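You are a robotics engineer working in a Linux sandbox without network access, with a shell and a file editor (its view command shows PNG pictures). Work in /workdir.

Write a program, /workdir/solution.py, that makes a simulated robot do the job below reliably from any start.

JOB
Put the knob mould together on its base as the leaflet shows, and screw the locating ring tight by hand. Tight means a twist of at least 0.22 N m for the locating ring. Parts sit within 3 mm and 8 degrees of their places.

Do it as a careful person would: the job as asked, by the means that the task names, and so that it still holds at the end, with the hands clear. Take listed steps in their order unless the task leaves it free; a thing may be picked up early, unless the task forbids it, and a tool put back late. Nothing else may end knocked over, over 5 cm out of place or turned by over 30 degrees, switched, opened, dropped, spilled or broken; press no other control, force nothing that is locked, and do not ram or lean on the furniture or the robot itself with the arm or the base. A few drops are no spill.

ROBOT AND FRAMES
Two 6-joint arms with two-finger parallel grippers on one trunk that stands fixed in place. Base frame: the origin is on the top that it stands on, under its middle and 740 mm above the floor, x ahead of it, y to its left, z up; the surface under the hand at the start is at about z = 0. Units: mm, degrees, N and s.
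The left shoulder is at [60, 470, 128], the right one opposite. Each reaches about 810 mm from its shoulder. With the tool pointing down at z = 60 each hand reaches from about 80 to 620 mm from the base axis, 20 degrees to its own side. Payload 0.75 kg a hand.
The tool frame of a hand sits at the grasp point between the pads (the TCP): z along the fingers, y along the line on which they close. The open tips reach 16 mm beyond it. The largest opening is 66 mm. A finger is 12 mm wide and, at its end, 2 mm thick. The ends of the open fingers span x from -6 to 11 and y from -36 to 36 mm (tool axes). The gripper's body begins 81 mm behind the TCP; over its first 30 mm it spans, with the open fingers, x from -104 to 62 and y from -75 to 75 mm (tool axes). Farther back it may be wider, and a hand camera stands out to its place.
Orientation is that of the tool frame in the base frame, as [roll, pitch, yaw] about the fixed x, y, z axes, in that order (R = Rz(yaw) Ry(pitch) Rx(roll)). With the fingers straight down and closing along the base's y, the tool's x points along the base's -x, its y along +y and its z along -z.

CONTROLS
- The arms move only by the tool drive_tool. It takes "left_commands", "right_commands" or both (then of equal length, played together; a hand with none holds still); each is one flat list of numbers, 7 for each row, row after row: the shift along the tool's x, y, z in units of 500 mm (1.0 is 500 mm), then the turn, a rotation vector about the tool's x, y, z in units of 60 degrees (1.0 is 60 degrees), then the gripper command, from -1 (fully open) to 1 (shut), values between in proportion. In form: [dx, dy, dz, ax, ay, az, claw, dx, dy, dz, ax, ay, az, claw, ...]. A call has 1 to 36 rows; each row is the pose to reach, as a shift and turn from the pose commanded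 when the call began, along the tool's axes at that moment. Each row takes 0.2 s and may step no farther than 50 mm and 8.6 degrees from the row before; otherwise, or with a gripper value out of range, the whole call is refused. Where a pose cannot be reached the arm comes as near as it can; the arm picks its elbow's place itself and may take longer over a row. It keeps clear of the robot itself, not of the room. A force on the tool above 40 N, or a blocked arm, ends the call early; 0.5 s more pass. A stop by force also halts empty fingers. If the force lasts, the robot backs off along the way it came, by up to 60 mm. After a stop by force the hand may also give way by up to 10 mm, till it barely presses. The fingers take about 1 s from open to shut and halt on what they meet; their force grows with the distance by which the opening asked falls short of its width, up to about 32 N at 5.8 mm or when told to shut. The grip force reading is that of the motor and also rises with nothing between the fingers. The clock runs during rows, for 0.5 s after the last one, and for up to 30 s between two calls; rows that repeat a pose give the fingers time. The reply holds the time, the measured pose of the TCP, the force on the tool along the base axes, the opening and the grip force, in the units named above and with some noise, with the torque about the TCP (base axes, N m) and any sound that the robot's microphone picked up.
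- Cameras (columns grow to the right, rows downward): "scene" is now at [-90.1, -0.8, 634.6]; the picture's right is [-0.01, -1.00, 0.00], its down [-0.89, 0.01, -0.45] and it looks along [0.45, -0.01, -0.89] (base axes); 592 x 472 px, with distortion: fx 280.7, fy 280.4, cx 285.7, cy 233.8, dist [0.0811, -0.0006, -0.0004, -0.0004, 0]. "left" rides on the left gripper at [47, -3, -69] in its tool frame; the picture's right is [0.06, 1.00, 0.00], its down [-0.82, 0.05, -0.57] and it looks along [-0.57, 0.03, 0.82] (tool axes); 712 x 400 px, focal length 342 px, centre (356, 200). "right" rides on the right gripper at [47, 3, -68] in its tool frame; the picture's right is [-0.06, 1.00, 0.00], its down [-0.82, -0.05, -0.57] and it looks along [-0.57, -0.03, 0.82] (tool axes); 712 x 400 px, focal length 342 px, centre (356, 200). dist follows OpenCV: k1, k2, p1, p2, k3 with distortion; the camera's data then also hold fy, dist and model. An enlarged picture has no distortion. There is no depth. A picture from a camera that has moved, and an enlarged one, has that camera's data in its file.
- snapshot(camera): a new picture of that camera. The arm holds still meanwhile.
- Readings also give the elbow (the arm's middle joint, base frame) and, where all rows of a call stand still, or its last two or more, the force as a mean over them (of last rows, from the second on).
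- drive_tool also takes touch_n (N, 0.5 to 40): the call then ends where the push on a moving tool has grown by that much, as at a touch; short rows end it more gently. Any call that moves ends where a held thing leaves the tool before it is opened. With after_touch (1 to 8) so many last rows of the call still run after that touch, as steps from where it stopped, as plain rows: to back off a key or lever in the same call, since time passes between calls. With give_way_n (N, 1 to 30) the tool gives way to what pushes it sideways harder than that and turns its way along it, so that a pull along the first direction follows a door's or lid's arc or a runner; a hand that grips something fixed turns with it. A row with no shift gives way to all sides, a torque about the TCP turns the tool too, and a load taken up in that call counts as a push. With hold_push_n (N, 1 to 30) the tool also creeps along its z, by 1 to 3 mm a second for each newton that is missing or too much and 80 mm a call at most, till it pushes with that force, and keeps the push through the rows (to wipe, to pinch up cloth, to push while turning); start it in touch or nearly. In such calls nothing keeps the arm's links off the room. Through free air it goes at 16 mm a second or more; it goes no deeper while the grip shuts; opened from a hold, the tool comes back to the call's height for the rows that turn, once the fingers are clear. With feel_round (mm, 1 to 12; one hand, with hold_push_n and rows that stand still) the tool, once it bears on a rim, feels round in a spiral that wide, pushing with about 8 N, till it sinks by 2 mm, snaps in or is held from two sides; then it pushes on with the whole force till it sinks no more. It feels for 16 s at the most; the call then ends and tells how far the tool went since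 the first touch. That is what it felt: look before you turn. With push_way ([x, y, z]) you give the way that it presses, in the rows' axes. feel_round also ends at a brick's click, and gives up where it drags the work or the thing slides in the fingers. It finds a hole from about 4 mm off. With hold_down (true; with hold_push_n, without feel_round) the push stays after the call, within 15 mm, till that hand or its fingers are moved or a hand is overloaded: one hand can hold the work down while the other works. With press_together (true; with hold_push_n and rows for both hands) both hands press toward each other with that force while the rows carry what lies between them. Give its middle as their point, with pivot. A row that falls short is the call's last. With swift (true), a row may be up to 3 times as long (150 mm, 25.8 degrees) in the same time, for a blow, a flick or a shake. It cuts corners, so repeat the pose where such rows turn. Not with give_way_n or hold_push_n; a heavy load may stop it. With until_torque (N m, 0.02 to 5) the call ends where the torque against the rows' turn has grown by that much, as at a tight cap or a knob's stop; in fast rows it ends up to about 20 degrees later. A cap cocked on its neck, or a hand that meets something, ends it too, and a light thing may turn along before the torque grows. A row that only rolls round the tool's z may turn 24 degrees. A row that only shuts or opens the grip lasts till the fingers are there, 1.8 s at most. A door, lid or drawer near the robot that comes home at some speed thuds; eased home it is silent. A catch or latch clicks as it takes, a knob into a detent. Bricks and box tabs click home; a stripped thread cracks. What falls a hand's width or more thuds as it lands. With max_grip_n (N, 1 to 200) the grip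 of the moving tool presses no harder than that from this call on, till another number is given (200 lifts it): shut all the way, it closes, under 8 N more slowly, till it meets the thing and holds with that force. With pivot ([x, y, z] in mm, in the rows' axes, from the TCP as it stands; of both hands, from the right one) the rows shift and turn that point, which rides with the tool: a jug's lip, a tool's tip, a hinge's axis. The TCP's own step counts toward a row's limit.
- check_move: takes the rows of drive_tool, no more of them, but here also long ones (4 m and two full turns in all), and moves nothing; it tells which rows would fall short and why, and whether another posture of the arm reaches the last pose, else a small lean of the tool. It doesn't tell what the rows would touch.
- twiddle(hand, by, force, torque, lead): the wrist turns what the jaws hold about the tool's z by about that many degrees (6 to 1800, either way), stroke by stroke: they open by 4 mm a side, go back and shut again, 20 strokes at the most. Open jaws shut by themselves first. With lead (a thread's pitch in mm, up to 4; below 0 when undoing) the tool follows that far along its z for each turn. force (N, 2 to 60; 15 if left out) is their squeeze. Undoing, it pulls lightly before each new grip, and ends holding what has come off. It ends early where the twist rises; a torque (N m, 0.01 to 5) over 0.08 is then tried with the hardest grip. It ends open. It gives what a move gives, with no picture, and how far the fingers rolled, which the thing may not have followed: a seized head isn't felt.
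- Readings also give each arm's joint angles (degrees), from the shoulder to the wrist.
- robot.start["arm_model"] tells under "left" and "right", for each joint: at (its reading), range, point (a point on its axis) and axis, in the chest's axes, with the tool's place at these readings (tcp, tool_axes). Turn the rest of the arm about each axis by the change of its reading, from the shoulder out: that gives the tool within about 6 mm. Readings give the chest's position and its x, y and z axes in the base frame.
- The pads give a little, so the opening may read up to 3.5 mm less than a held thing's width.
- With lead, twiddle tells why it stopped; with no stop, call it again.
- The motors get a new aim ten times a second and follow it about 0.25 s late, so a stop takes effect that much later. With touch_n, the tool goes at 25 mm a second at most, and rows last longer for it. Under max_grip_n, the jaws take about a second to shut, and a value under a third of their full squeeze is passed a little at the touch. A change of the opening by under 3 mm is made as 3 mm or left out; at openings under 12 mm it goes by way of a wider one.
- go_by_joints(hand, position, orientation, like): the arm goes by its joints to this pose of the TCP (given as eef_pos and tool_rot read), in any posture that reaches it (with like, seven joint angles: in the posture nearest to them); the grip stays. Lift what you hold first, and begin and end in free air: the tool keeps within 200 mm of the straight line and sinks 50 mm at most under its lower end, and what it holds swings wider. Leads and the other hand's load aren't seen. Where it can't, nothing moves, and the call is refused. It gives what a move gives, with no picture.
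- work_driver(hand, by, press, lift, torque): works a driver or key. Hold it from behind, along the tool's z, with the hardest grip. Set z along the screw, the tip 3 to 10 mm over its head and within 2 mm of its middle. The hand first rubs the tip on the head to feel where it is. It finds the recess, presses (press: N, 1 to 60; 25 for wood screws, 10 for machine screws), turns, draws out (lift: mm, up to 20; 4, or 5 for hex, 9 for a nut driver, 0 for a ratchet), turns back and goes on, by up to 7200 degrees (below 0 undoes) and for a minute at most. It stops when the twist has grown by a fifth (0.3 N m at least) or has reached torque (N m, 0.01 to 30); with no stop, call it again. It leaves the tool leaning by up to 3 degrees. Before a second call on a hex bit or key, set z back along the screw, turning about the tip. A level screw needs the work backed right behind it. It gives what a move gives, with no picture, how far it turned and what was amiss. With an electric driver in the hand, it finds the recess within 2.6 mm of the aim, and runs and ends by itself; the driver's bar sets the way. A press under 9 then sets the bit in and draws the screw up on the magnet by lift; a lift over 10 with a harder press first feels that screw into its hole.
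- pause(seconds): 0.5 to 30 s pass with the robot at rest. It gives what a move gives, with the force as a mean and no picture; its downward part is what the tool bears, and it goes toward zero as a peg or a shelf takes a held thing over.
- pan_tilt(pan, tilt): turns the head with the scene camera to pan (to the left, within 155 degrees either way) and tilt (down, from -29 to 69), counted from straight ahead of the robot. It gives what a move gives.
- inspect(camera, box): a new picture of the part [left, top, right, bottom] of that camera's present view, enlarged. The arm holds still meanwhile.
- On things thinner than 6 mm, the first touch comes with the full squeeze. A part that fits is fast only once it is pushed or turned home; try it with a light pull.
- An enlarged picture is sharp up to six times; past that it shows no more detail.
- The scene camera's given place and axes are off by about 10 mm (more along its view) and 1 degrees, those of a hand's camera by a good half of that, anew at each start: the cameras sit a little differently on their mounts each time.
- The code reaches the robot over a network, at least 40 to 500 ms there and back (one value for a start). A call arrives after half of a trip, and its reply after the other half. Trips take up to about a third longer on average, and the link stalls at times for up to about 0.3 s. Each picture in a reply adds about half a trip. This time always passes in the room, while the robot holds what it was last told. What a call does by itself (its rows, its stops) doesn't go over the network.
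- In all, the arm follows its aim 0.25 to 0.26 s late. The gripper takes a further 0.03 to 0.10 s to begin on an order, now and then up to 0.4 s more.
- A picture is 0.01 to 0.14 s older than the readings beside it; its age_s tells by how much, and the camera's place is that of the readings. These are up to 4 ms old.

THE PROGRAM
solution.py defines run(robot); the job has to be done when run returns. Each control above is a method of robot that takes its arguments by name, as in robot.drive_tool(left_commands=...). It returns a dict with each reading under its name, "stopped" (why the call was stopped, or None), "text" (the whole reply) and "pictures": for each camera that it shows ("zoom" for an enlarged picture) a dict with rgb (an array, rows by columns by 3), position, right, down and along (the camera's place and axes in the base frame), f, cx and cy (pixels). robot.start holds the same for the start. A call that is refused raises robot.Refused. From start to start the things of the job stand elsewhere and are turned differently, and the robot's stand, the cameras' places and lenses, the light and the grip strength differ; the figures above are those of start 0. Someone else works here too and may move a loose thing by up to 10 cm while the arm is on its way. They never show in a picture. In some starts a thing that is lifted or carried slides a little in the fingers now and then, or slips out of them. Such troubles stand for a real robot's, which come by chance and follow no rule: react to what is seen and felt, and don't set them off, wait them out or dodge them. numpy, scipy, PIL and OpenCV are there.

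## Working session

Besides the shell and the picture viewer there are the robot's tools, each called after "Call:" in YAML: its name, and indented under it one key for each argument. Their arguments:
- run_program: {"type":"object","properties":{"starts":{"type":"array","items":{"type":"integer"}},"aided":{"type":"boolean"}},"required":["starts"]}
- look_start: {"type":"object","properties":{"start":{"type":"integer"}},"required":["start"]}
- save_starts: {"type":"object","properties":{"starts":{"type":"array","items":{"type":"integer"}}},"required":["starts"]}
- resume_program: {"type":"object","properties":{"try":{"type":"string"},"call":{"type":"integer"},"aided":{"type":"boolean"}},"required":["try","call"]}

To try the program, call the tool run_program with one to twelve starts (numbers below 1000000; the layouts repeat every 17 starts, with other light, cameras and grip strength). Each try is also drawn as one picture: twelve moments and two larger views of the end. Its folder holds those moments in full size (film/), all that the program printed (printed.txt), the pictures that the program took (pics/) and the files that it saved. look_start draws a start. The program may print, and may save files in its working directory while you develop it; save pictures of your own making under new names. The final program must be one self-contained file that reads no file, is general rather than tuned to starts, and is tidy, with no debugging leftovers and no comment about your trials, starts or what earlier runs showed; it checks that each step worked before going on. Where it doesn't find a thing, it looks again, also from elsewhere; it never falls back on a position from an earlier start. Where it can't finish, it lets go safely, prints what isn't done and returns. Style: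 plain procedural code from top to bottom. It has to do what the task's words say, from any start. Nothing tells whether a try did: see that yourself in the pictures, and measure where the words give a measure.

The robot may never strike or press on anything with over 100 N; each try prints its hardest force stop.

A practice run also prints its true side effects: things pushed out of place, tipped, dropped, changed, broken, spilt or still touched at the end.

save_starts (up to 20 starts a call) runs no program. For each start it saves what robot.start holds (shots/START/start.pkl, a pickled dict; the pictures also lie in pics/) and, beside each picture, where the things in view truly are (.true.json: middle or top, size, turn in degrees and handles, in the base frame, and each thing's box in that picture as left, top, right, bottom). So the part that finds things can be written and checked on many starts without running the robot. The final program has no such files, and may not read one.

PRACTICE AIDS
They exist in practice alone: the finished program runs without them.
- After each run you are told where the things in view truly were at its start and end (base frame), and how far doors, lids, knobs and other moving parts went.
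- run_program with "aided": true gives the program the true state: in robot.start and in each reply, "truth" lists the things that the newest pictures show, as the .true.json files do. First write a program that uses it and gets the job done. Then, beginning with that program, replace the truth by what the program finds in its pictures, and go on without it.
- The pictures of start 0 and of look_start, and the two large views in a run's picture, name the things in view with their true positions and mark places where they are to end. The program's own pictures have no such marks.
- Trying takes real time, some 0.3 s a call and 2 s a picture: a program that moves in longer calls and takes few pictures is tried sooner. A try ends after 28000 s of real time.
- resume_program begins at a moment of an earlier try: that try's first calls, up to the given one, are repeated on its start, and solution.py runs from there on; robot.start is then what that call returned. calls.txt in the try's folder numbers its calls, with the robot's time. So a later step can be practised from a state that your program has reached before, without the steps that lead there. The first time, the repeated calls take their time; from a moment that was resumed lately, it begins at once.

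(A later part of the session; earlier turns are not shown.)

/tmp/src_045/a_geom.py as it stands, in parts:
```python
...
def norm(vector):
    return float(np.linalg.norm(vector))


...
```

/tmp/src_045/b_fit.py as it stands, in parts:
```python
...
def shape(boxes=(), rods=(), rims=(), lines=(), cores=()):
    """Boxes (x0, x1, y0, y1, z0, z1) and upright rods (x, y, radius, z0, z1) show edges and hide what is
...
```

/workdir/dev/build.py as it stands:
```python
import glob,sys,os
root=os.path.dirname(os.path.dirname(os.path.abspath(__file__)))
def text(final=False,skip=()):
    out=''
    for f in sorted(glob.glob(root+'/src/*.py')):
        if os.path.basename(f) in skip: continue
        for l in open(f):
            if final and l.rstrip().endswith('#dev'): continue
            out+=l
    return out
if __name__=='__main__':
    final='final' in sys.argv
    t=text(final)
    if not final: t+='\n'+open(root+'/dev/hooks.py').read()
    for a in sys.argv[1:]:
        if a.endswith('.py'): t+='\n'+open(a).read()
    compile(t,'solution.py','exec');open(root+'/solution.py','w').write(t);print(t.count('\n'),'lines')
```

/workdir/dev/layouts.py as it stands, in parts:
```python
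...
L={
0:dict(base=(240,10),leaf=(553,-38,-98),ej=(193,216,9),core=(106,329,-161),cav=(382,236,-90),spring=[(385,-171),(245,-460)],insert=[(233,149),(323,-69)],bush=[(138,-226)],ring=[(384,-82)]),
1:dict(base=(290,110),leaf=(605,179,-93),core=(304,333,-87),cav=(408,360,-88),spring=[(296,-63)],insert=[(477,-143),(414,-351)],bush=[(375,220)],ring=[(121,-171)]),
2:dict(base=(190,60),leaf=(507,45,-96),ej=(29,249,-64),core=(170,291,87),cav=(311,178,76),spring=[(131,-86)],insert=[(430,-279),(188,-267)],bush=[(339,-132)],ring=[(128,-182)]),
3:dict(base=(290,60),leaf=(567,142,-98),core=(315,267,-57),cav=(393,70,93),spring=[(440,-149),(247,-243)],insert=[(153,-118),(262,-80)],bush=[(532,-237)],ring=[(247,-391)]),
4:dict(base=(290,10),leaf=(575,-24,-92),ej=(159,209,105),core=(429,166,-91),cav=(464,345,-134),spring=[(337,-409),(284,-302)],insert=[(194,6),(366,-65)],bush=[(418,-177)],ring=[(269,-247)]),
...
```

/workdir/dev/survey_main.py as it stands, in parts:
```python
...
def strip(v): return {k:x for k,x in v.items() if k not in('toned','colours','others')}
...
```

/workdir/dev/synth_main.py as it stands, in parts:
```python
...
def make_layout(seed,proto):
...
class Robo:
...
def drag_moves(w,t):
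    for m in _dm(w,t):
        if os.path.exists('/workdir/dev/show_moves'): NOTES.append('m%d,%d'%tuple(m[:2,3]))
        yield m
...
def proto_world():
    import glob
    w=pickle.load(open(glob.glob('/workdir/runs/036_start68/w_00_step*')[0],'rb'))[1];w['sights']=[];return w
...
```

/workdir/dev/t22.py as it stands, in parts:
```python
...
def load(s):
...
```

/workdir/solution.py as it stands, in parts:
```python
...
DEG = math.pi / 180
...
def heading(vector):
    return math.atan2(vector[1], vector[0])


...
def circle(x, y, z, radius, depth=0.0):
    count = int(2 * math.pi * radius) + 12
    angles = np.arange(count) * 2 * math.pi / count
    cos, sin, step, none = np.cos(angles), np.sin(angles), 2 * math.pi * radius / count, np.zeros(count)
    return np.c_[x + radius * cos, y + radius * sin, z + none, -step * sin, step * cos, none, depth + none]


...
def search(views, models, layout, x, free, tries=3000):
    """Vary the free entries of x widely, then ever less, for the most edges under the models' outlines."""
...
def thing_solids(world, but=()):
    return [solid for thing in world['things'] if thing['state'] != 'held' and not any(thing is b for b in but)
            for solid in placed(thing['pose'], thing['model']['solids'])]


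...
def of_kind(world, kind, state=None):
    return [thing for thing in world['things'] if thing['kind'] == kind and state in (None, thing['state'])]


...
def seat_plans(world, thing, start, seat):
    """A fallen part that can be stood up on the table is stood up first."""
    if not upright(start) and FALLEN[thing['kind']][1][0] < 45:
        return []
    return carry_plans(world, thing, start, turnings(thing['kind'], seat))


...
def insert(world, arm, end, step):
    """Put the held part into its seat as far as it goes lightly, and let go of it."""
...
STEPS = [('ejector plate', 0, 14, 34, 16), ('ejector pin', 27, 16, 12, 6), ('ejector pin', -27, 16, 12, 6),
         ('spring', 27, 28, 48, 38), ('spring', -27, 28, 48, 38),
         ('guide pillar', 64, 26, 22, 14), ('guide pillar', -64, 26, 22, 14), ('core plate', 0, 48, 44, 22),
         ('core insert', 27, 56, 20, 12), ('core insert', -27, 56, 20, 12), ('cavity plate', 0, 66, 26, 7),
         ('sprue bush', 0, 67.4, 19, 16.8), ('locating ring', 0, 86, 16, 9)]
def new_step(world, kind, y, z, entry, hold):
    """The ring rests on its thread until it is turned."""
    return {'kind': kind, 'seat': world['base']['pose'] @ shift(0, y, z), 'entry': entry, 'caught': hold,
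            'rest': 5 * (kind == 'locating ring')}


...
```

Call:
resume_program:
  try: "040_start119"
  call: 1113

```text
start 119: the program ran to its end; ended at 2104 s after 201 calls; force stops 0; side effects: none; picture: runs/046_start119/film.png
truly, at the start (base frame, mm): ejector plate middle [193.0, 216.0, 7.0], turned 9.0 degrees; core plate middle [106.0, 329.0, 9.0], turned -161.0 degrees; cavity plate middle [382.0, 236.0, 14.0], turned -90.0 degrees; ejector pin middle [305.0, -155.0, 34.0], turned -90.0 degrees; guide pillar middle [305.0, -305.0, 37.0], turned -90.0 degrees; return spring middle [385.0, -171.0, 10.0], turned 83.0 degrees; core insert middle [233.0, 149.0, 10.0], turned -77.0 degrees; ejector pin middle [305.0, -205.0, 34.0], turned -90.0 degrees; guide pillar middle [305.0, -355.0, 37.0], turned -90.0 degrees; return spring middle [245.0, -460.0, 10.0], turned -128.0 degrees; core insert middle [323.0, -69.0, 10.0], turned -75.0 degrees; sprue bush middle [138.0, -226.0, 18.0], turned -146.0 degrees; locating ring middle [384.0, -82.0, 10.0], turned -32.0 degrees; mould base middle [240.0, 10.0, 24.0], turned -90.0 degrees; mould leaflet middle [553.0, -38.0, 133.0], turned -98.0 degrees
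truly, at the end (base frame, mm): ejector plate middle [240.0, 10.0, 21.0], turned -89.0 degrees; core plate middle [240.0, 10.0, 57.0], turned -90.0 degrees; cavity plate middle [382.0, 237.0, 14.0], turned -89.0 degrees; ejector pin middle [240.0, 37.0, 46.0], turned -58.0 degrees; guide pillar middle [240.0, -54.0, 59.0], turned -59.0 degrees; core insert middle [328.0, 140.0, 10.0], turned 111.0 degrees; ejector pin middle [241.0, -16.0, 46.0], turned -45.0 degrees; guide pillar middle [240.0, 74.0, 59.0], turned -128.0 degrees; core insert middle [323.0, -69.0, 10.0], turned -75.0 degrees; sprue bush middle [138.0, -226.0, 18.0], turned -146.0 degrees; locating ring middle [384.0, -81.0, 10.0], turned -32.0 degrees; red test plug middle [222.0, 636.0, 6.0], turned 0.0 degrees; brown test plug middle [270.0, 636.0, 6.0], turned 0.0 degrees; blue test plug middle [174.0, 636.0, 6.0], turned 0.0 degrees; yellow test plug middle [318.0, 636.0, 6.0], turned 0.0 degrees
```

```bash
cd /workdir; cp /tmp/final_037.py solution.py; grep -v "^  fit\|dumped\|checkpoint" runs/046_start119/out.txt | cut -c1-170 | head -60
```

```text
STEP 7
  FALLEN core plate 0.64 [0.93] [ 57. 269.   8.] 179 -24
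PLAN core plate left 6.6 [ 57. 269.  18.] [158. 263.  80.] [-113.  -72.  125.   24.   68. -155.] [-31. -73. 120. -39.  85. -32.]
  feel 3 [-0.2 -0.1 -3.1] 4
  feel 6 [-0.7 -0.3 -5.5] 8
  grip [0.93, 0.95, 0.95] [-0.  -0.4  0.2 -0.   0.  -0.1]
  grip [0.87, 0.88, 0.88, 0.52, 0.4, 0.36, 0.36, 0.21, 0.16, 0.25, 0.21] [ 0.1 -1.5  0.2 -0.1 -0.1  0. ]
  lower -6 [ 0.9  0.7  0.6 -0.2  0.4  0. ] 23
PLAN core plate left 3.3 [158. 262.  80.] [110. 200.   0.] [-104.  -76.  124.   43.   83. -145.] [-83. -55.  97.   4.  83.   5.]
  feel 3 [-0.2  0.1 -2.2] 4
  feel 6 [-0.1  0.2 -5.5] 4
  grip [0.91, 0.91, 0.91, 0.91, 0.38, 0.67, 0.67, 0.67, 0.67, 0.29, 0.36] [-0.1  0.5  0.4 -0.4  0.2  0.2]
  grip [0.9, 0.9, 0.9] [-0.   0.   0.2  0.2  0.  -0. ]
  lower -6 [-0.5  0.1  2.1  0.2  0.5  0.6] 19
PLAN core plate left 0.4 [110. 200.   0.] [237.   8.  48.] [-78. -84. 130.  -4.  35.  15.] [-68. -53.  74.  -4.  60.  24.]
  grip [0.92, 0.93, 0.92] [-0.1  0.  -0.2  0.  -0.2 -0.6]
  miss [ 1.95  1.69  8.58  0.14  0.03 -0.45] in hand [ 4.2  0.  20. ] [-10.1  -0.1]
  miss [-0.42  1.67  2.46  0.78 -0.67  0.03] in hand [ 4.3  0.  20. ] [-10.1   0.1]
  miss [ 0.01 -0.32  0.75  0.16 -0.12  0.03] in hand [ 4.3 -0.  20. ] [-10.1   0.2]
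  lower 21 [ 0.7  1.9 25.9  0.8  0.1 -0.2] 2
  lower 3 [ 0.8  1.8 25.   0.3 -0.1 -0.1] -5
  lower 3 [ 0.7  1.7 24.8  0.2 -0.1 -0.1] -1
  lower 6 [ 0.7  1.7 24.3  0.2 -0.2 -0.1] 2
  lower 10 [ 0.9  1.7 21.   0.  -0.2 -0.2] 2
  lower 10 [ 1.1  1.6 18.2  0.1 -0.2 -0.3] 3
  lower 10 [ 1.1  1.8 17.   0.  -0.1 -0.4] 4
  lower 10 [ 1.3  1.7 14.3 -0.1 -0.2 -0.5] 3
  lower 10 [ 0.9  2.1 10.9 -0.2 -0.3 -0.5] 3
  lower 10 [ 1.   2.2  7.8 -0.1 -0.2 -0.5] 2
  lower 10 [ 0.9  2.3  5.  -0.1 -0.2 -0.5] 2
  lower 10 [ 0.8  2.4  3.7  0.  -0.2 -0.5] 6
  lower 10 [ 0.8  2.4  3.6  0.  -0.2 -0.5] 12
  SEAT core plate [-0.15 -0.66  0.99 -0.14 -0.53  0.11] [0.88, 0.88, 0.88, 0.86, 0.25, 0.23, 0.19, 0.2, 0.1, 0.08] 391.0
DONE
```

```bash
cd /workdir; grep -n "'radius'\|'length'" src/*.py | cut -c1-150; python -c "print(*[58]+list(range(420,700))+[222,78,84,47,225])" > dev/seeds.txt; rm -rf /tmp/synth; mkdir -p /tmp/synth; python dev/build.py dev/synth_main.py
```

```text
src/f_see.py:156:        found.append({'middle': np.array(centre), 'length': max(size) + CELL, 'width': min(size) + CELL,
src/f_see.py:201:        if 9000 < patch['area'] < 32000 and patch['length'] > 130 and 70 < patch['width'] < 140:
src/f_see.py:202:            unseen = max(0.0, 100 - patch['length'] / 2) // 15 * 15
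src/h_find.py:222:    girth = 2 * model['radius'] if fallen else PARTS[kind]['hold'][0]
src/i_grip.py:17:    tips = carry(tool, [(x, y * (model['radius'] + 4), 16) for x in (-0.4, 9.4) for y in (-1, 1)])[:, 2].min()
src/i_grip.py:19:    rise = max(0, lowest(model, place) + 1.5 * (model['radius'] > 4) - tips)
src/i_grip.py:80:    for place in [start] + ([start @ shift(z=model['length']) @ turn(0, math.pi)] if kind in REVERSIBLE else []):
src/j_work.py:302:    on_top = shift(z=thing['model']['length']) @ tool_axes(0, 0) @ shift(-4.5, 0, -16)
2535 lines
```

Call:
run_program:
  starts: [1,5]

```text
start 1: the program ran to its end; ended at 1088 s after 4050 calls; force stops 0; side effects: none; picture: runs/047_start1/film.png
truly, at the start (base frame, mm): core plate middle [304.0, 333.0, 9.0], turned -87.0 degrees; cavity plate middle [408.0, 360.0, 14.0], turned -88.0 degrees; ejector pin middle [355.0, -55.0, 34.0], turned -90.0 degrees; guide pillar middle [355.0, -205.0, 37.0], turned -90.0 degrees; core insert middle [477.0, -143.0, 10.0], turned 118.0 degrees; ejector pin middle [355.0, -105.0, 34.0], turned -90.0 degrees; guide pillar middle [355.0, -255.0, 37.0], turned -90.0 degrees; return spring middle [296.0, -63.0, 10.0], turned 111.0 degrees; core insert middle [414.0, -351.0, 10.0], turned 152.0 degrees; sprue bush middle [375.0, 220.0, 18.0], turned 151.0 degrees; mould base middle [290.0, 110.0, 24.0], turned -90.0 degrees; mould leaflet middle [605.0, 179.0, 133.0], turned -93.0 degrees
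truly, at the end (base frame, mm): core plate middle [304.0, 333.0, 9.0], turned -87.0 degrees; cavity plate middle [408.0, 360.0, 14.0], turned -88.0 degrees; ejector pin middle [355.0, -55.0, 34.0], turned -90.0 degrees; guide pillar middle [355.0, -205.0, 37.0], turned -90.0 degrees; core insert middle [477.0, -143.0, 10.0], turned 118.0 degrees; ejector pin middle [355.0, -105.0, 34.0], turned -90.0 degrees; guide pillar middle [355.0, -255.0, 37.0], turned -90.0 degrees; core insert middle [414.0, -351.0, 10.0], turned 152.0 degrees; sprue bush middle [375.0, 220.0, 18.0], turned 151.0 degrees; locating ring middle [121.0, -171.0, 10.0], turned -155.0 degrees; mould base middle [290.0, 110.0, 24.0], turned -90.0 degrees; wide nozzle middle [350.0, -780.0, 251.0], turned -90.0 degrees

start 5: the program ran to its end; ended at 1110 s after 3790 calls; force stops 0; side effects: none; picture: runs/047_start5/film.png
truly, at the start (base frame, mm): cavity plate middle [361.0, 326.0, 14.0], turned -110.0 degrees; core insert middle [345.0, 38.0, 10.0], turned 174.0 degrees; mould base middle [240.0, 110.0, 24.0], turned -90.0 degrees; mould leaflet middle [544.0, 13.0, 133.0], turned -86.0 degrees; hot end leaflet middle [588.0, -510.0, 133.0], turned -90.0 degrees
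truly, at the end (base frame, mm): cavity plate middle [361.0, 326.0, 14.0], turned -110.0 degrees; guide pillar middle [305.0, -205.0, 37.0], turned -90.0 degrees; return spring middle [160.0, 32.0, 10.0], turned 126.0 degrees; core insert middle [234.0, -179.0, 10.0], turned 113.0 degrees; guide pillar middle [305.0, -255.0, 37.0], turned -90.0 degrees; return spring middle [356.0, -210.0, 10.0], turned -26.0 degrees; core insert middle [345.0, 38.0, 10.0], turned 174.0 degrees; mould base middle [240.0, 110.0, 24.0], turned -90.0 degrees; wide nozzle middle [300.0, -780.0, 251.0], turned -90.0 degrees; hot end leaflet middle [588.0, -510.0, 133.0], turned -90.0 degrees; screw-on guard middle [300.0, -780.0, 160.0], turned -90.0 degrees
```

```bash
cd /workdir; cp /tmp/final_037.py solution.py; cat runs/047_start*/out.txt > /tmp/o.txt; cat > dev/synsum.py <<'E'
import re,collections
T=open('/tmp/o.txt').read().split('\nL')
print(len(T))
c=collections.Counter();bad=[]
for t in T:
    h,*ls=t.strip().split('\n')
    for l in ls:
        if 'looked at' in l: c['nolook']+=1;continue
        n=len(re.findall(r'(left|right) [\d.]+ p',l));c['moves',n]+=1
        m=re.search(r'load([\d.]+)',l)
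        if m: c['load',m[1]]+=1
        if 'FAILED' in l or n>2 or (m and float(m[1])>1.2) or 'Trying' in l or 'Traceback' in l: bad.append(h[:26]+l[2:200])
print(sorted(c.items(),key=str));print(*bad,sep='\n')
E
python dev/synsum.py; grep -c Traceback /tmp/o.txt
```

```text
286
[(('load', '1.16'), 5), (('load', '1.17'), 5), (('load', '1.18'), 5), (('load', '1.19'), 2), (('load', '1.21'), 1), (('load', '1.23'), 1), (('load', '1.26'), 1), (('moves', 0), 1), (('moves', 1), 788), (('moves', 2), 69)]
452 base [290. -90.] cpu 7 7 core plate [[303, 221]] ['left 8.0 p10 right 7.3 p20', 'load1.23', 'relay'] [] gap  
577 base [290. -90.] cpu 5 0 ejector plate [[168, 228]] ['left 6.6 p30 right 0.8 p10', 'load1.21', 'relay'] [] gap  
585 base [240. 260.] cpu 4 0 ejector plate [[219, 507]] [''] ['Trying again: no way to bring the ejector plate to its seat.'] gap  FAILED
225 base [290.  60.] cpu 5 10 cavity plate [[508, 347]] ['cost53', 'drag', 'left 52.6 p-12 left 0.6 p10', 'load1.26'] [] gap
0
```

```bash
cd /workdir; cmp solution.py /tmp/final_037.py && echo "solution = final_037"; cat > dev/t58.py <<'E'
import sys;sys.path.insert(0,'/workdir/dev')
import build
exec(build.text()+open('/workdir/dev/hooks.py').read()+open('/workdir/dev/synth_main.py').read())
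w=make_layout(int(sys.argv[1]),proto_world());w['robot']=Robo()
im=np.full((900,700,3),255,np.uint8)
P=lambda p:np.int32(np.c_[700-(p[:,1]-150)*1.0,700-p[:,0]*1.0])
for name,S,col in(('tall',w['tall'],(0,0,0)),('feet',[f for a in w['arms'].values() for f in a['foot']],(200,0,0)),('things',thing_solids(w),(0,0,200))):
    for _,c in S: cv2.polylines(im,[cv2.convexHull(P(c[:,:2]))],True,col,1)
t=of_kind(w,sys.argv[2])[0]
cv2.circle(im,tuple(int(v) for v in P(t['pose'][None,:2,3])[0]),4,(0,160,0),-1)
cv2.imwrite('/tmp/m.jpg',im[150:800])
print(t['pose'][:2,3].round(),round(heading(t['pose'][:,0])/DEG))
print('moves',[m[:2,3].round() for m in itertools.islice(drag_moves(w,t),12)])
print('direct',[(round(p['cost'],1),round(math.acos(-p['grip'][2,2])/DEG*np.sign(-p['grip'][2,0]))) for p in seat_plans(w,t,t['pose'],new_step(w,*STEPS[0])['seat'])])
E
python dev/t58.py 585 'ejector plate'
```

```text
solution = final_037
[219. 507.] -161
moves [array([ -0., -50.]), array([ 25., -43.]), array([ -0., -80.])]
direct [(np.float64(2.0), 20), (np.float64(1.6), 10), (np.float64(1.8), 0), (np.float64(9.6), 30), (np.float64(2.4), -10), (np.float64(3.4), -20), (np.float64(4.8), -30)]
```

View /tmp/m.jpg

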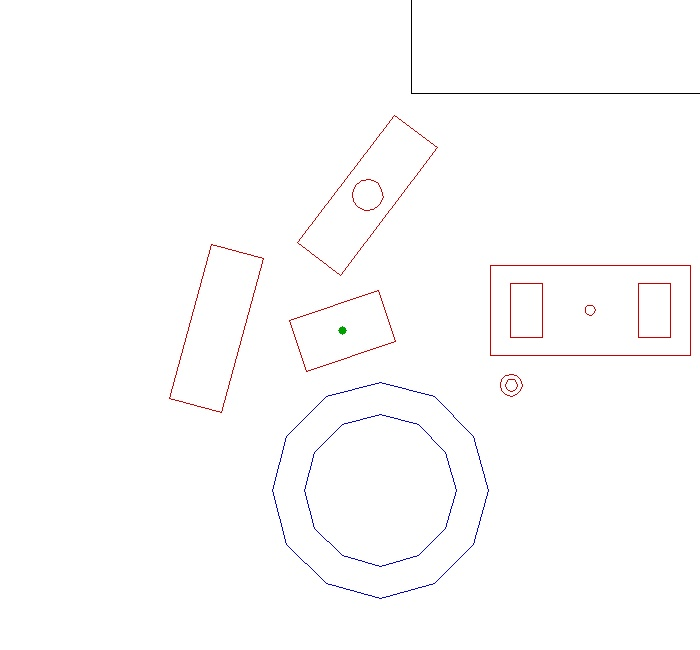

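```bash
cd /workdir; python dev/lint.py | head -2; python dev/build.py final; cp solution.py /tmp/final_048.py; cp -r src /tmp/src_048; python -m py_compile solution.py && grep -c "#dev\|pickle\|open(" solution.py; diff /tmp/final_037.py solution.py | grep -c '^[<>]'; head -22 solution.py
```

```text
unused top ['run']
2336 lines; >120: 0 >130: 0 max 120
2335 lines
3
149
"""Put the knob mould together on its base in the leaflet's order, and screw its locating ring tight.

The hand cameras look over the table, and the base serves to calibrate both arms. One hand then brings each
part to its seat while the other hand's camera watches, and the part is seen to sit home before the next one
is taken. Parts that have been moved or have slipped out are looked for again. run() is at the end.
"""
import contextlib
import functools
import itertools
import math

import cv2
import numpy as np
from scipy.optimize import least_squares
from scipy.spatial import ConvexHull
from scipy.spatial.transform import Rotation

DEG = math.pi / 180
UP = np.array([0.0, 0.0, 1.0])


class Trouble(Exception):
```

Call:
run_program:
  starts: [127,128,131,132,133,134,135,136,138,139,140,142]

```text
start 127: the program ran to its end; ended at 1665 s after 1345 calls; force stops 2, the hardest at 42 N; side effects: none; picture: runs/048_start127/film.png
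truly, at the start (base frame, mm): core plate middle [343.0, 243.0, 9.0], turned -96.0 degrees; cavity plate middle [425.0, 196.0, 14.0], turned -90.0 degrees; ejector pin middle [355.0, -205.0, 34.0], turned -90.0 degrees; guide pillar middle [355.0, -355.0, 37.0], turned -90.0 degrees; ejector pin middle [355.0, -255.0, 34.0], turned -90.0 degrees; guide pillar middle [355.0, -405.0, 37.0], turned -90.0 degrees; mould base middle [290.0, -40.0, 24.0], turned -90.0 degrees; mould leaflet middle [609.0, -81.0, 133.0], turned -94.0 degrees
truly, at the end (base frame, mm): ejector plate middle [290.0, -40.0, 21.0], turned 89.0 degrees; core plate middle [290.0, -41.0, 57.0], turned -90.0 degrees; cavity plate middle [290.0, -41.0, 80.0], turned -91.0 degrees; guide pillar middle [290.0, -105.0, 59.0], turned -45.0 degrees; guide pillar middle [290.0, 23.0, 59.0], turned -46.0 degrees; sprue bush middle [290.0, -41.0, 85.0], turned -29.0 degrees; locating ring middle [290.0, -41.0, 96.0], turned -161.0 degrees; mould base middle [290.0, -40.0, 24.0], turned -90.0 degrees
The mould is put together and its locating ring is tight.

start 128: the program ran to its end; ended at 1733 s after 1196 calls; force stops 2, the hardest at 40 N; side effects: none; picture: runs/048_start128/film.png
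truly, at the start (base frame, mm): core plate middle [255.0, 270.0, 9.0], turned 89.0 degrees; cavity plate middle [482.0, 292.0, 14.0], turned -160.0 degrees; ejector pin middle [355.0, -205.0, 34.0], turned -90.0 degrees; guide pillar middle [355.0, -355.0, 37.0], turned -90.0 degrees; return spring middle [509.0, -363.0, 10.0], turned 175.0 degrees; ejector pin middle [355.0, -255.0, 34.0], turned -90.0 degrees; guide pillar middle [355.0, -405.0, 37.0], turned -90.0 degrees; return spring middle [262.0, -183.0, 10.0], turned 0.0 degrees; core insert middle [352.0, -482.0, 10.0], turned -30.0 degrees; locating ring middle [404.0, -292.0, 10.0], turned 139.0 degrees; mould base middle [290.0, -40.0, 24.0], turned -90.0 degrees; mould leaflet middle [595.0, -32.0, 133.0], turned -91.0 degrees
truly, at the end (base frame, mm): ejector plate middle [290.0, -39.0, 21.0], turned 90.0 degrees; core plate middle [290.0, -40.0, 57.0], turned 89.0 degrees; cavity plate middle [290.0, -40.0, 80.0], turned 89.0 degrees; guide pillar middle [289.0, -104.0, 59.0], turned -48.0 degrees; guide pillar middle [290.0, 24.0, 59.0], turned -47.0 degrees; sprue bush middle [290.0, -40.0, 85.0], turned -70.0 degrees; locating ring middle [290.0, -40.0, 96.0], turned 172.0 degrees; mould base middle [290.0, -40.0, 24.0], turned -90.0 degrees
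The mould is put together and its locating ring is tight.

start 131: the program ran to its end; ended at 1606 s after 1138 calls; force stops 0; side effects: none; picture: runs/048_start131/film.png
truly, at the start (base frame, mm): core plate middle [327.0, 398.0, 9.0], turned -92.0 degrees; cavity plate middle [458.0, 481.0, 14.0], turned -170.0 degrees; ejector pin middle [355.0, -5.0, 34.0], turned -90.0 degrees; guide pillar middle [355.0, -155.0, 37.0], turned -90.0 degrees; ejector pin middle [355.0, -55.0, 34.0], turned -90.0 degrees; guide pillar middle [355.0, -205.0, 37.0], turned -90.0 degrees; sprue bush middle [370.0, 36.0, 18.0], turned -155.0 degrees; locating ring middle [470.0, -242.0, 10.0], turned 64.0 degrees; mould base middle [290.0, 160.0, 24.0], turned -90.0 degrees; mould leaflet middle [547.0, 102.0, 133.0], turned -81.0 degrees
truly, at the end (base frame, mm): ejector plate middle [290.0, 160.0, 21.0], turned -90.0 degrees; core plate middle [290.0, 161.0, 57.0], turned -90.0 degrees; cavity plate middle [290.0, 161.0, 80.0], turned 89.0 degrees; guide pillar middle [291.0, 224.0, 59.0], turned 168.0 degrees; guide pillar middle [290.0, 96.0, 59.0], turned -60.0 degrees; sprue bush middle [290.0, 161.0, 85.0], turned -107.0 degrees; locating ring middle [290.0, 161.0, 96.0], turned 51.0 degrees; mould base middle [290.0, 160.0, 24.0], turned -90.0 degrees; wide nozzle middle [350.0, -730.0, 251.0], turned -90.0 degrees; screw-on guard middle [350.0, -730.0, 160.0], turned -90.0 degrees; stripped gun body middle [350.0, -665.0, 75.0], turned -90.0 degrees
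The mould is put together and its locating ring is tight.

start 132: the program ran to its end; ended at 1478 s after 1156 calls; force stops 2, the hardest at 40 N; side effects: none; picture: runs/048_start132/film.png
truly, at the start (base frame, mm): ejector plate middle [21.0, 217.0, 7.0], turned 137.0 degrees; core plate middle [197.0, 325.0, 9.0], turned -83.0 degrees; cavity plate middle [354.0, 324.0, 14.0], turned -97.0 degrees; ejector pin middle [305.0, -105.0, 34.0], turned -90.0 degrees; guide pillar middle [305.0, -255.0, 37.0], turned -90.0 degrees; return spring middle [220.0, -345.0, 10.0], turned 132.0 degrees; core insert middle [341.0, 39.0, 10.0], turned -147.0 degrees; ejector pin middle [305.0, -155.0, 34.0], turned -90.0 degrees; guide pillar middle [305.0, -305.0, 37.0], turned -90.0 degrees; return spring middle [394.0, -3.0, 10.0], turned -7.0 degrees; sprue bush middle [112.0, -20.0, 18.0], turned -158.0 degrees; locating ring middle [383.0, -165.0, 10.0], turned 104.0 degrees; mould base middle [240.0, 60.0, 24.0], turned -90.0 degrees; mould leaflet middle [565.0, 3.0, 133.0], turned -86.0 degrees
truly, at the end (base frame, mm): ejector plate middle [240.0, 60.0, 21.0], turned 90.0 degrees; core plate middle [240.0, 60.0, 57.0], turned -90.0 degrees; cavity plate middle [240.0, 60.0, 80.0], turned -91.0 degrees; guide pillar middle [240.0, -4.0, 59.0], turned -65.0 degrees; guide pillar middle [241.0, 124.0, 59.0], turned -45.0 degrees; sprue bush middle [240.0, 60.0, 85.0], turned 172.0 degrees; locating ring middle [240.0, 60.0, 96.0], turned 152.0 degrees; mould base middle [240.0, 60.0, 24.0], turned -90.0 degrees
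The mould is put together and its locating ring is tight.

start 133: the program ran to its end; ended at 1693 s after 1291 calls; force stops 0; side effects: none; picture: runs/048_start133/film.png
truly, at the start (base frame, mm): ejector plate middle [118.0, 172.0, 7.0], turned -69.0 degrees; core plate middle [315.0, 304.0, 9.0], turned 40.0 degrees; cavity plate middle [523.0, 367.0, 14.0], turned -7.0 degrees; ejector pin middle [355.0, -105.0, 34.0], turned -90.0 degrees; guide pillar middle [355.0, -255.0, 37.0], turned -90.0 degrees; return spring middle [282.0, -88.0, 10.0], turned -6.0 degrees; core insert middle [141.0, -201.0, 10.0], turned 164.0 degrees; ejector pin middle [355.0, -155.0, 34.0], turned -90.0 degrees; guide pillar middle [355.0, -305.0, 37.0], turned -90.0 degrees; return spring middle [465.0, -235.0, 10.0], turned -31.0 degrees; core insert middle [396.0, 86.0, 10.0], turned 11.0 degrees; sprue bush middle [267.0, -124.0, 18.0], turned -11.0 degrees; locating ring middle [107.0, -134.0, 10.0], turned 146.0 degrees; mould base middle [290.0, 60.0, 24.0], turned -90.0 degrees; mould leaflet middle [534.0, 73.0, 133.0], turned -92.0 degrees
truly, at the end (base frame, mm): ejector plate middle [290.0, 60.0, 21.0], turned -90.0 degrees; core plate middle [290.0, 60.0, 57.0], turned -91.0 degrees; cavity plate middle [290.0, 60.0, 80.0], turned -91.0 degrees; guide pillar middle [290.0, -4.0, 59.0], turned -61.0 degrees; guide pillar middle [291.0, 124.0, 59.0], turned -44.0 degrees; sprue bush middle [290.0, 60.0, 85.0], turned 0.0 degrees; locating ring middle [290.0, 60.0, 96.0], turned 104.0 degrees; mould base middle [290.0, 60.0, 24.0], turned -90.0 degrees; blue test plug middle [224.0, 686.0, 6.0], turned 0.0 degrees; red test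 plug middle [272.0, 686.0, 6.0], turned 0.0 degrees
Trying again: the core insert is not where it was.
The mould is put together and its locating ring is tight.

start 134: the program ran to its end; ended at 1669 s after 1314 calls; force stops 0; side effects: none; picture: runs/048_start134/film.png
truly, at the start (base frame, mm): core plate middle [289.0, 330.0, 9.0], turned -68.0 degrees; cavity plate middle [479.0, 406.0, 14.0], turned 177.0 degrees; ejector pin middle [305.0, -55.0, 34.0], turned -90.0 degrees; guide pillar middle [305.0, -205.0, 37.0], turned -90.0 degrees; return spring middle [257.0, -283.0, 10.0], turned 172.0 degrees; core insert middle [341.0, 130.0, 10.0], turned 145.0 degrees; ejector pin middle [305.0, -105.0, 34.0], turned -90.0 degrees; guide pillar middle [305.0, -255.0, 37.0], turned -90.0 degrees; mould base middle [240.0, 110.0, 24.0], turned -90.0 degrees; mould leaflet middle [531.0, 136.0, 133.0], turned -100.0 degrees; yellow test plug middle [318.0, 736.0, 6.0], turned 0.0 degrees
truly, at the end (base frame, mm): ejector plate middle [240.0, 110.0, 21.0], turned 90.0 degrees; core plate middle [240.0, 111.0, 57.0], turned -90.0 degrees; cavity plate middle [240.0, 111.0, 80.0], turned 89.0 degrees; guide pillar middle [240.0, 175.0, 59.0], turned 157.0 degrees; guide pillar middle [240.0, 47.0, 59.0], turned -61.0 degrees; sprue bush middle [240.0, 111.0, 85.0], turned 83.0 degrees; locating ring middle [240.0, 111.0, 96.0], turned 85.0 degrees; mould base middle [240.0, 110.0, 24.0], turned -90.0 degrees; wide nozzle middle [300.0, -780.0, 251.0], turned -90.0 degrees; mould leaflet middle [531.0, 136.0, 133.0], turned -100.0 degrees; hot end leaflet middle [588.0, -510.0, 133.0], turned -90.0 degrees; flanged outlet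 tube middle [300.0, -780.0, 191.0], turned -90.0 degrees; screw-on guard middle [300.0, -780.0, 160.0], turned -90.0 degrees
Trying again: the sprue bush is not between the fingers.
The mould is put together and its locating ring is tight.

start 135: the program ran to its end; ended at 1624 s after 1201 calls; force stops 1, the hardest at 42 N; side effects: none; picture: runs/048_start135/film.png
truly, at the start (base frame, mm): ejector plate middle [164.0, 158.0, 7.0], turned -113.0 degrees; core plate middle [230.0, 330.0, 9.0], turned 40.0 degrees; cavity plate middle [405.0, 278.0, 14.0], turned 79.0 degrees; ejector pin middle [355.0, -105.0, 34.0], turned -90.0 degrees; guide pillar middle [355.0, -255.0, 37.0], turned -90.0 degrees; return spring middle [391.0, 162.0, 10.0], turned -161.0 degrees; core insert middle [442.0, -200.0, 10.0], turned -61.0 degrees; ejector pin middle [355.0, -155.0, 34.0], turned -90.0 degrees; guide pillar middle [355.0, -305.0, 37.0], turned -90.0 degrees; mould base middle [290.0, 60.0, 24.0], turned -90.0 degrees; mould leaflet middle [585.0, 49.0, 133.0], turned -92.0 degrees
truly, at the end (base frame, mm): ejector plate middle [290.0, 60.0, 21.0], turned -90.0 degrees; core plate middle [290.0, 61.0, 57.0], turned -90.0 degrees; cavity plate middle [290.0, 60.0, 80.0], turned 89.0 degrees; guide pillar middle [289.0, -4.0, 59.0], turned -61.0 degrees; guide pillar middle [290.0, 124.0, 59.0], turned -70.0 degrees; sprue bush middle [290.0, 60.0, 85.0], turned 14.0 degrees; locating ring middle [290.0, 61.0, 96.0], turned 124.0 degrees; mould base middle [290.0, 60.0, 24.0], turned -90.0 degrees
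The mould is put together and its locating ring is tight.

start 136: the program ran to its end; ended at 2031 s after 1518 calls; force stops 0; side effects: none; picture: runs/048_start136/film.png
truly, at the start (base frame, mm): core plate middle [106.0, 329.0, 9.0], turned -161.0 degrees; cavity plate middle [382.0, 236.0, 14.0], turned -90.0 degrees; ejector pin middle [305.0, -155.0, 34.0], turned -90.0 degrees; guide pillar middle [305.0, -305.0, 37.0], turned -90.0 degrees; return spring middle [385.0, -171.0, 10.0], turned 83.0 degrees; ejector pin middle [305.0, -205.0, 34.0], turned -90.0 degrees; guide pillar middle [305.0, -355.0, 37.0], turned -90.0 degrees; core insert middle [323.0, -69.0, 10.0], turned -75.0 degrees; locating ring middle [384.0, -82.0, 10.0], turned -32.0 degrees; mould base middle [240.0, 10.0, 24.0], turned -90.0 degrees; mould leaflet middle [553.0, -38.0, 133.0], turned -98.0 degrees
truly, at the end (base frame, mm): ejector plate middle [240.0, 10.0, 21.0], turned -88.0 degrees; core plate middle [240.0, 10.0, 57.0], turned -90.0 degrees; cavity plate middle [240.0, 10.0, 80.0], turned -91.0 degrees; guide pillar middle [239.0, -54.0, 59.0], turned -61.0 degrees; sprue bush middle [240.0, 10.0, 85.0], turned -147.0 degrees; locating ring middle [240.0, 10.0, 96.0], turned -43.0 degrees
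Trying again: the core insert is not between the fingers.
The mould is put together and its locating ring is tight.

start 138: the program ran to its end; ended at 2143 s after 1246 calls; force stops 3, the hardest at 40 N; side effects: none; picture: runs/048_start138/film.png
truly, at the start (base frame, mm): ejector plate middle [29.0, 249.0, 7.0], turned -64.0 degrees; core plate middle [170.0, 291.0, 9.0], turned 87.0 degrees; cavity plate middle [311.0, 178.0, 14.0], turned 76.0 degrees; core insert middle [430.0, -279.0, 10.0], turned -44.0 degrees; sprue bush middle [339.0, -132.0, 18.0], turned -104.0 degrees; mould base middle [190.0, 60.0, 24.0], turned -90.0 degrees; mould leaflet middle [507.0, 45.0, 133.0], turned -96.0 degrees; hot end leaflet middle [538.0, -560.0, 133.0], turned -90.0 degrees
truly, at the end (base frame, mm): ejector plate middle [190.0, 60.0, 21.0], turned -89.0 degrees; core plate middle [190.0, 60.0, 57.0], turned 89.0 degrees; cavity plate middle [190.0, 60.0, 80.0], turned 89.0 degrees; guide pillar middle [190.0, -4.0, 59.0], turned -59.0 degrees; sprue bush middle [190.0, 61.0, 85.0], turned -59.0 degrees; locating ring middle [190.0, 60.0, 96.0], turned -80.0 degrees; mould base middle [190.0, 60.0, 24.0], turned -90.0 degrees; hot end leaflet middle [538.0, -560.0, 133.0], turned -90.0 degrees
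Trying again: the ejector plate is not where it was.
The mould is put together and its locating ring is tight.

start 139: the program ran to its end; ended at 2122 s after 1415 calls; force stops 0; side effects: none; picture: runs/048_start139/film.png
truly, at the start (base frame, mm): ejector plate middle [131.0, 330.0, 7.0], turned -150.0 degrees; core plate middle [315.0, 268.0, 9.0], turned -57.0 degrees; cavity plate middle [393.0, 70.0, 14.0], turned 94.0 degrees; ejector pin middle [355.0, -105.0, 34.0], turned -90.0 degrees; guide pillar middle [355.0, -255.0, 37.0], turned -90.0 degrees; return spring middle [440.0, -148.0, 10.0], turned 148.0 degrees; core insert middle [153.0, -118.0, 10.0], turned 100.0 degrees; ejector pin middle [355.0, -155.0, 34.0], turned -90.0 degrees; guide pillar middle [355.0, -305.0, 37.0], turned -90.0 degrees; return spring middle [247.0, -243.0, 10.0], turned 40.0 degrees; core insert middle [262.0, -80.0, 10.0], turned 39.0 degrees; sprue bush middle [533.0, -236.0, 18.0], turned 60.0 degrees; locating ring middle [247.0, -391.0, 10.0], turned 52.0 degrees; mould base middle [290.0, 60.0, 24.0], turned -90.0 degrees; mould leaflet middle [567.0, 143.0, 133.0], turned -98.0 degrees; hot end leaflet middle [639.0, -560.0, 133.0], turned -90.0 degrees
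truly, at the end (base frame, mm): ejector plate middle [290.0, 60.0, 21.0], turned -89.0 degrees; core plate middle [290.0, 61.0, 57.0], turned -90.0 degrees; cavity plate middle [290.0, 61.0, 80.0], turned 90.0 degrees; guide pillar middle [290.0, -4.0, 59.0], turned -60.0 degrees; guide pillar middle [290.0, 124.0, 59.0], turned -79.0 degrees; sprue bush middle [290.0, 61.0, 85.0], turned 119.0 degrees; locating ring middle [290.0, 61.0, 96.0], turned -5.0 degrees; mould base middle [290.0, 60.0, 24.0], turned -90.0 degrees
The mould is put together and its locating ring is tight.

start 140: the program ran to its end; ended at 1633 s after 1229 calls; force stops 2, the hardest at 41 N; side effects: none; picture: runs/048_start140/film.png
truly, at the start (base frame, mm): ejector plate middle [159.0, 209.0, 7.0], turned 105.0 degrees; core plate middle [429.0, 166.0, 9.0], turned -91.0 degrees; cavity plate middle [464.0, 345.0, 14.0], turned -134.0 degrees; ejector pin middle [355.0, -155.0, 34.0], turned -90.0 degrees; guide pillar middle [355.0, -305.0, 37.0], turned -90.0 degrees; return spring middle [337.0, -409.0, 10.0], turned -169.0 degrees; ejector pin middle [355.0, -205.0, 34.0], turned -90.0 degrees; guide pillar middle [355.0, -355.0, 37.0], turned -90.0 degrees; core insert middle [366.0, -65.0, 10.0], turned -176.0 degrees; sprue bush middle [418.0, -177.0, 18.0], turned 146.0 degrees; locating ring middle [269.0, -247.0, 10.0], turned -143.0 degrees; mould base middle [290.0, 10.0, 24.0], turned -90.0 degrees; mould leaflet middle [575.0, -24.0, 133.0], turned -92.0 degrees
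truly, at the end (base frame, mm): ejector plate middle [290.0, 10.0, 21.0], turned 90.0 degrees; core plate middle [290.0, 10.0, 57.0], turned -91.0 degrees; cavity plate middle [290.0, 10.0, 80.0], turned 89.0 degrees; guide pillar middle [290.0, -54.0, 59.0], turned -63.0 degrees; guide pillar middle [291.0, 74.0, 59.0], turned -44.0 degrees; sprue bush middle [290.0, 10.0, 85.0], turned -157.0 degrees; locating ring middle [290.0, 10.0, 96.0], turned -141.0 degrees
The mould is put together and its locating ring is tight.

start 142: the program ran to its end; ended at 1837 s after 1189 calls; force stops 1, the hardest at 42 N; side effects: none; picture: runs/048_start142/film.png
truly, at the start (base frame, mm): ejector plate middle [160.0, 254.0, 7.0], turned -53.0 degrees; core plate middle [238.0, 602.0, 9.0], turned -19.0 degrees; cavity plate middle [474.0, 580.0, 14.0], turned 84.0 degrees; ejector pin middle [355.0, 95.0, 34.0], turned -90.0 degrees; guide pillar middle [355.0, -55.0, 37.0], turned -90.0 degrees; return spring middle [439.0, 274.0, 10.0], turned -71.0 degrees; core insert middle [319.0, -148.0, 10.0], turned 61.0 degrees; ejector pin middle [355.0, 45.0, 34.0], turned -90.0 degrees; guide pillar middle [355.0, -105.0, 37.0], turned -90.0 degrees; return spring middle [219.0, 59.0, 10.0], turned 82.0 degrees; core insert middle [291.0, 130.0, 10.0], turned -88.0 degrees; sprue bush middle [466.0, -21.0, 18.0], turned 33.0 degrees; locating ring middle [447.0, 117.0, 10.0], turned 43.0 degrees; mould base middle [290.0, 260.0, 24.0], turned -90.0 degrees; mould leaflet middle [605.0, 255.0, 133.0], turned -87.0 degrees; hot end leaflet middle [639.0, -360.0, 133.0], turned -90.0 degrees
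truly, at the end (base frame, mm): ejector plate middle [291.0, 260.0, 21.0], turned -91.0 degrees; core plate middle [290.0, 260.0, 57.0], turned -90.0 degrees; cavity plate middle [290.0, 260.0, 80.0], turned -91.0 degrees; guide pillar middle [291.0, 324.0, 59.0], turned -65.0 degrees; guide pillar middle [290.0, 196.0, 59.0], turned -91.0 degrees; sprue bush middle [290.0, 260.0, 85.0], turned 49.0 degrees; locating ring middle [290.0, 260.0, 96.0], turned 41.0 degrees; mould base middle [290.0, 260.0, 24.0], turned -90.0 degrees; screw-on guard middle [350.0, -630.0, 160.0], turned -90.0 degrees; stripped gun body middle [350.0, -565.0, 75.0], turned -90.0 degrees; mould leaflet middle [605.0, 255.0, 133.0], turned -87.0 degrees
Trying again: the core plate is not where it was.
The mould is put together and its locating ring is tight.
```

```bash
cd /workdir; cmp solution.py /tmp/final_048.py && echo "same as run"; grep -n "#dev\|pickle\|open(" solution.py | cut -c1-110; grep -n "print(" solution.py | cut -c1-110; grep -n -i "#.*\(start [0-9]\|run [0-9]\|trial\|earlier\|debug\)" solution.py; cat dev/ends.py; python dev/ends.py 048
```

```text
same as run
1431:def out_in_the_open(world, point):
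1450:            and out_in_the_open(world, middle(fit['thing']))]
1481:        if merit > 0.12 and out_in_the_open(world, point) and all(norm((point - other)[:2]) > 40 for othe
2289:            print(f'Clearing the hands again: {trouble}.')
2304:            print(f'Trying again: {trouble}.')
2331:        print('The mould is put together and its locating ring is tight.')
2333:        print(f"Giving up: {trouble}. Not done: {', '.join(to_do)}.")
import sys,glob,cv2,numpy as np
run=sys.argv[1];ims=[]
for d in sorted(glob.glob(f'/workdir/runs/{run}_start*')):
    f=sorted(glob.glob(d+'/pics/*zoom*.png')+glob.glob(d+'/pics/*zoom*.jpg'),key=lambda p:int(p.split('/')[-1].split('_')[0]))[-1]
    im=cv2.resize(cv2.imread(f),(445,250),interpolation=cv2.INTER_AREA)
    cv2.putText(im,d.split('start')[-1],(5,20),cv2.FONT_HERSHEY_SIMPLEX,.7,(0,255,255),2);ims.append(im)
while len(ims)%3: ims.append(ims[0]*0)
cv2.imwrite('/tmp/ends.jpg',np.vstack([np.hstack(ims[i:i+3]) for i in range(0,len(ims),3)]),[1,90])
```

View /tmp/ends.jpg

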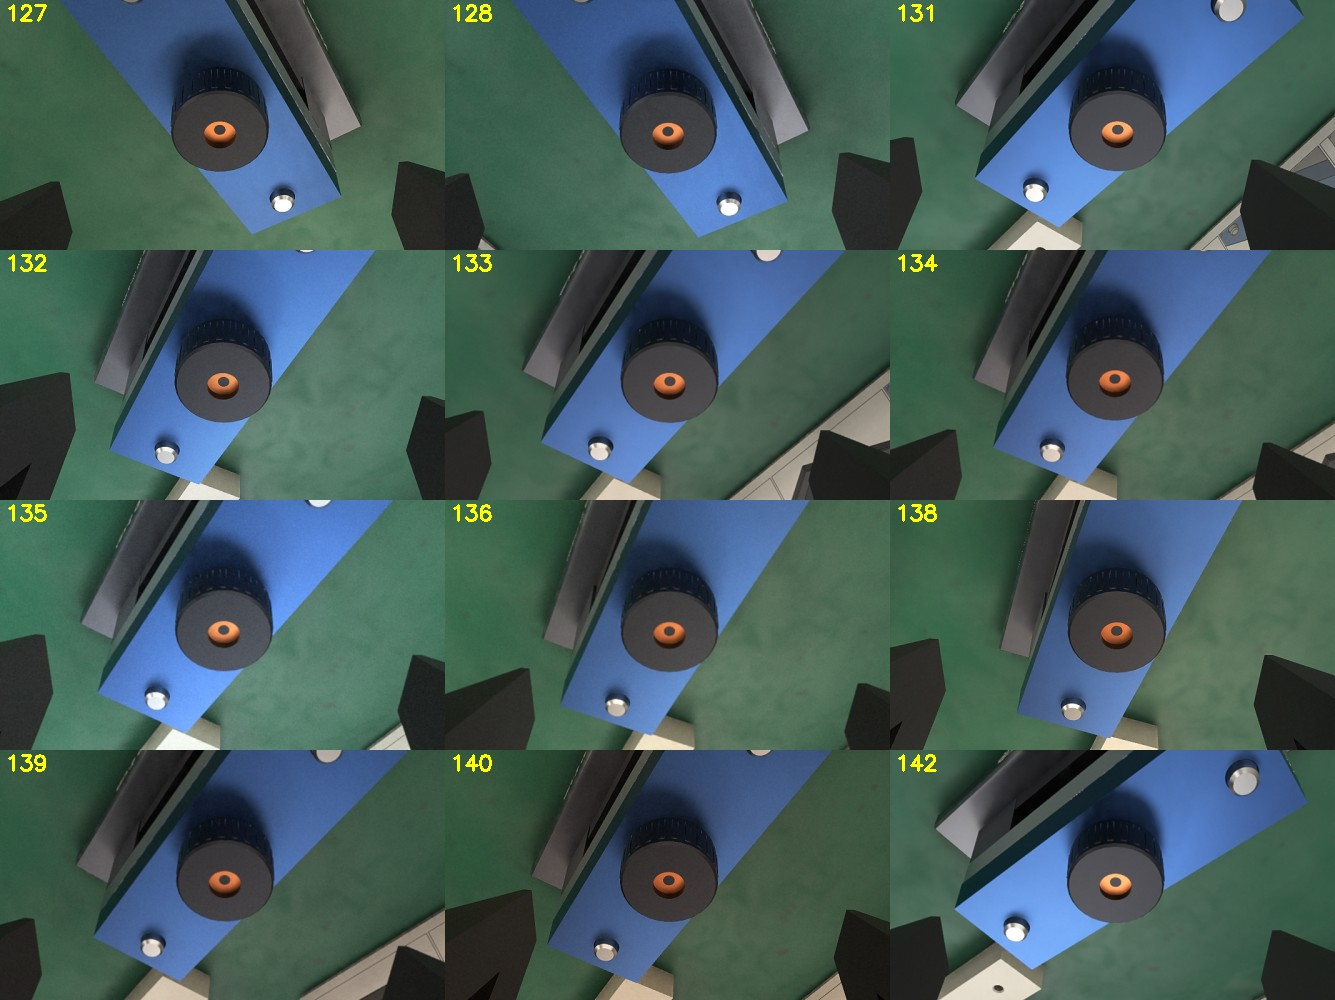

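```bash
cd /workdir; f=$(ls runs/048_start127/pics/*zoom*.json | head -1); cat $f | tr -d ' \n' | cut -c1-400; echo; grep -ci "stop\|force" runs/048_start138/calls.txt; cat > dev/inner.py <<'E'
import sys,glob,json,cv2,numpy as np
sys.path.insert(0,'/workdir/dev')
from layouts import L
ims=[]
for d in sorted(glob.glob(f'/workdir/runs/{sys.argv[1]}_start*')):
    n=int(d.split('start')[-1]);b=np.array([*L[n%17]['base'],0.])
    fs=sorted(glob.glob(d+'/pics/*zoom*.json'),key=lambda p:int(p.split('/')[-1].split('_')[0]))
    rec=[]
    for f in fs:
        im=cv2.imread(glob.glob(f[:-5]+'.[pj][np]g')[0]);h=cv2.cvtColor(im,cv2.COLOR_BGR2HSV);j=json.load(open(f))
        def px(p):
            r=b+p-np.array(j['position']);z=r@j['along'];return np.array([r@j['right'],r@j['down']])/z*j['f']+[j['cx'],j['cy']]
        c=np.array(im.shape[1::-1])/2
        rec.append((f,im,[np.linalg.norm(px(np.array(p))-c)/c[0] for p in((0,-27,41),(0,-27,70))],h))
    def blobs(h,kind):
        m=((h[...,0]<7)|(h[...,0]>172))&(h[...,1]>130)&(h[...,2]>50) if kind==0 else (h[...,0]>12)&(h[...,0]<32)&(h[...,1]>110)&(h[...,2]>90)
        return m.mean()
    for k in(0,1):
        c=[r for r in rec if r[2][k]<0.3] or rec
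        r=max(c,key=lambda r:blobs(r[3],k));im=r[1];w=im.shape[1]
        im=cv2.resize(im[:,w//8:w-w//8],(250,187),interpolation=cv2.INTER_AREA)
        cv2.putText(im,str(n),(4,18),0,.6,(0,255,255),2);ims.append(im)
cv2.imwrite('/tmp/m.jpg',np.vstack([np.hstack(ims[i:i+6]) for i in range(0,len(ims),6)]),[1,90])
E
python dev/inner.py 048
```

```text
{"position":[208.9,-183.9,267.9],"right":[-0.8535,0.5212,0.0055],"down":[0.3306,0.5332,0.7787],"along":[0.4029,0.6663,-0.6274],"f":876.1,"cx":358.6,"cy":420.3,"age_s":0.038}

0
```

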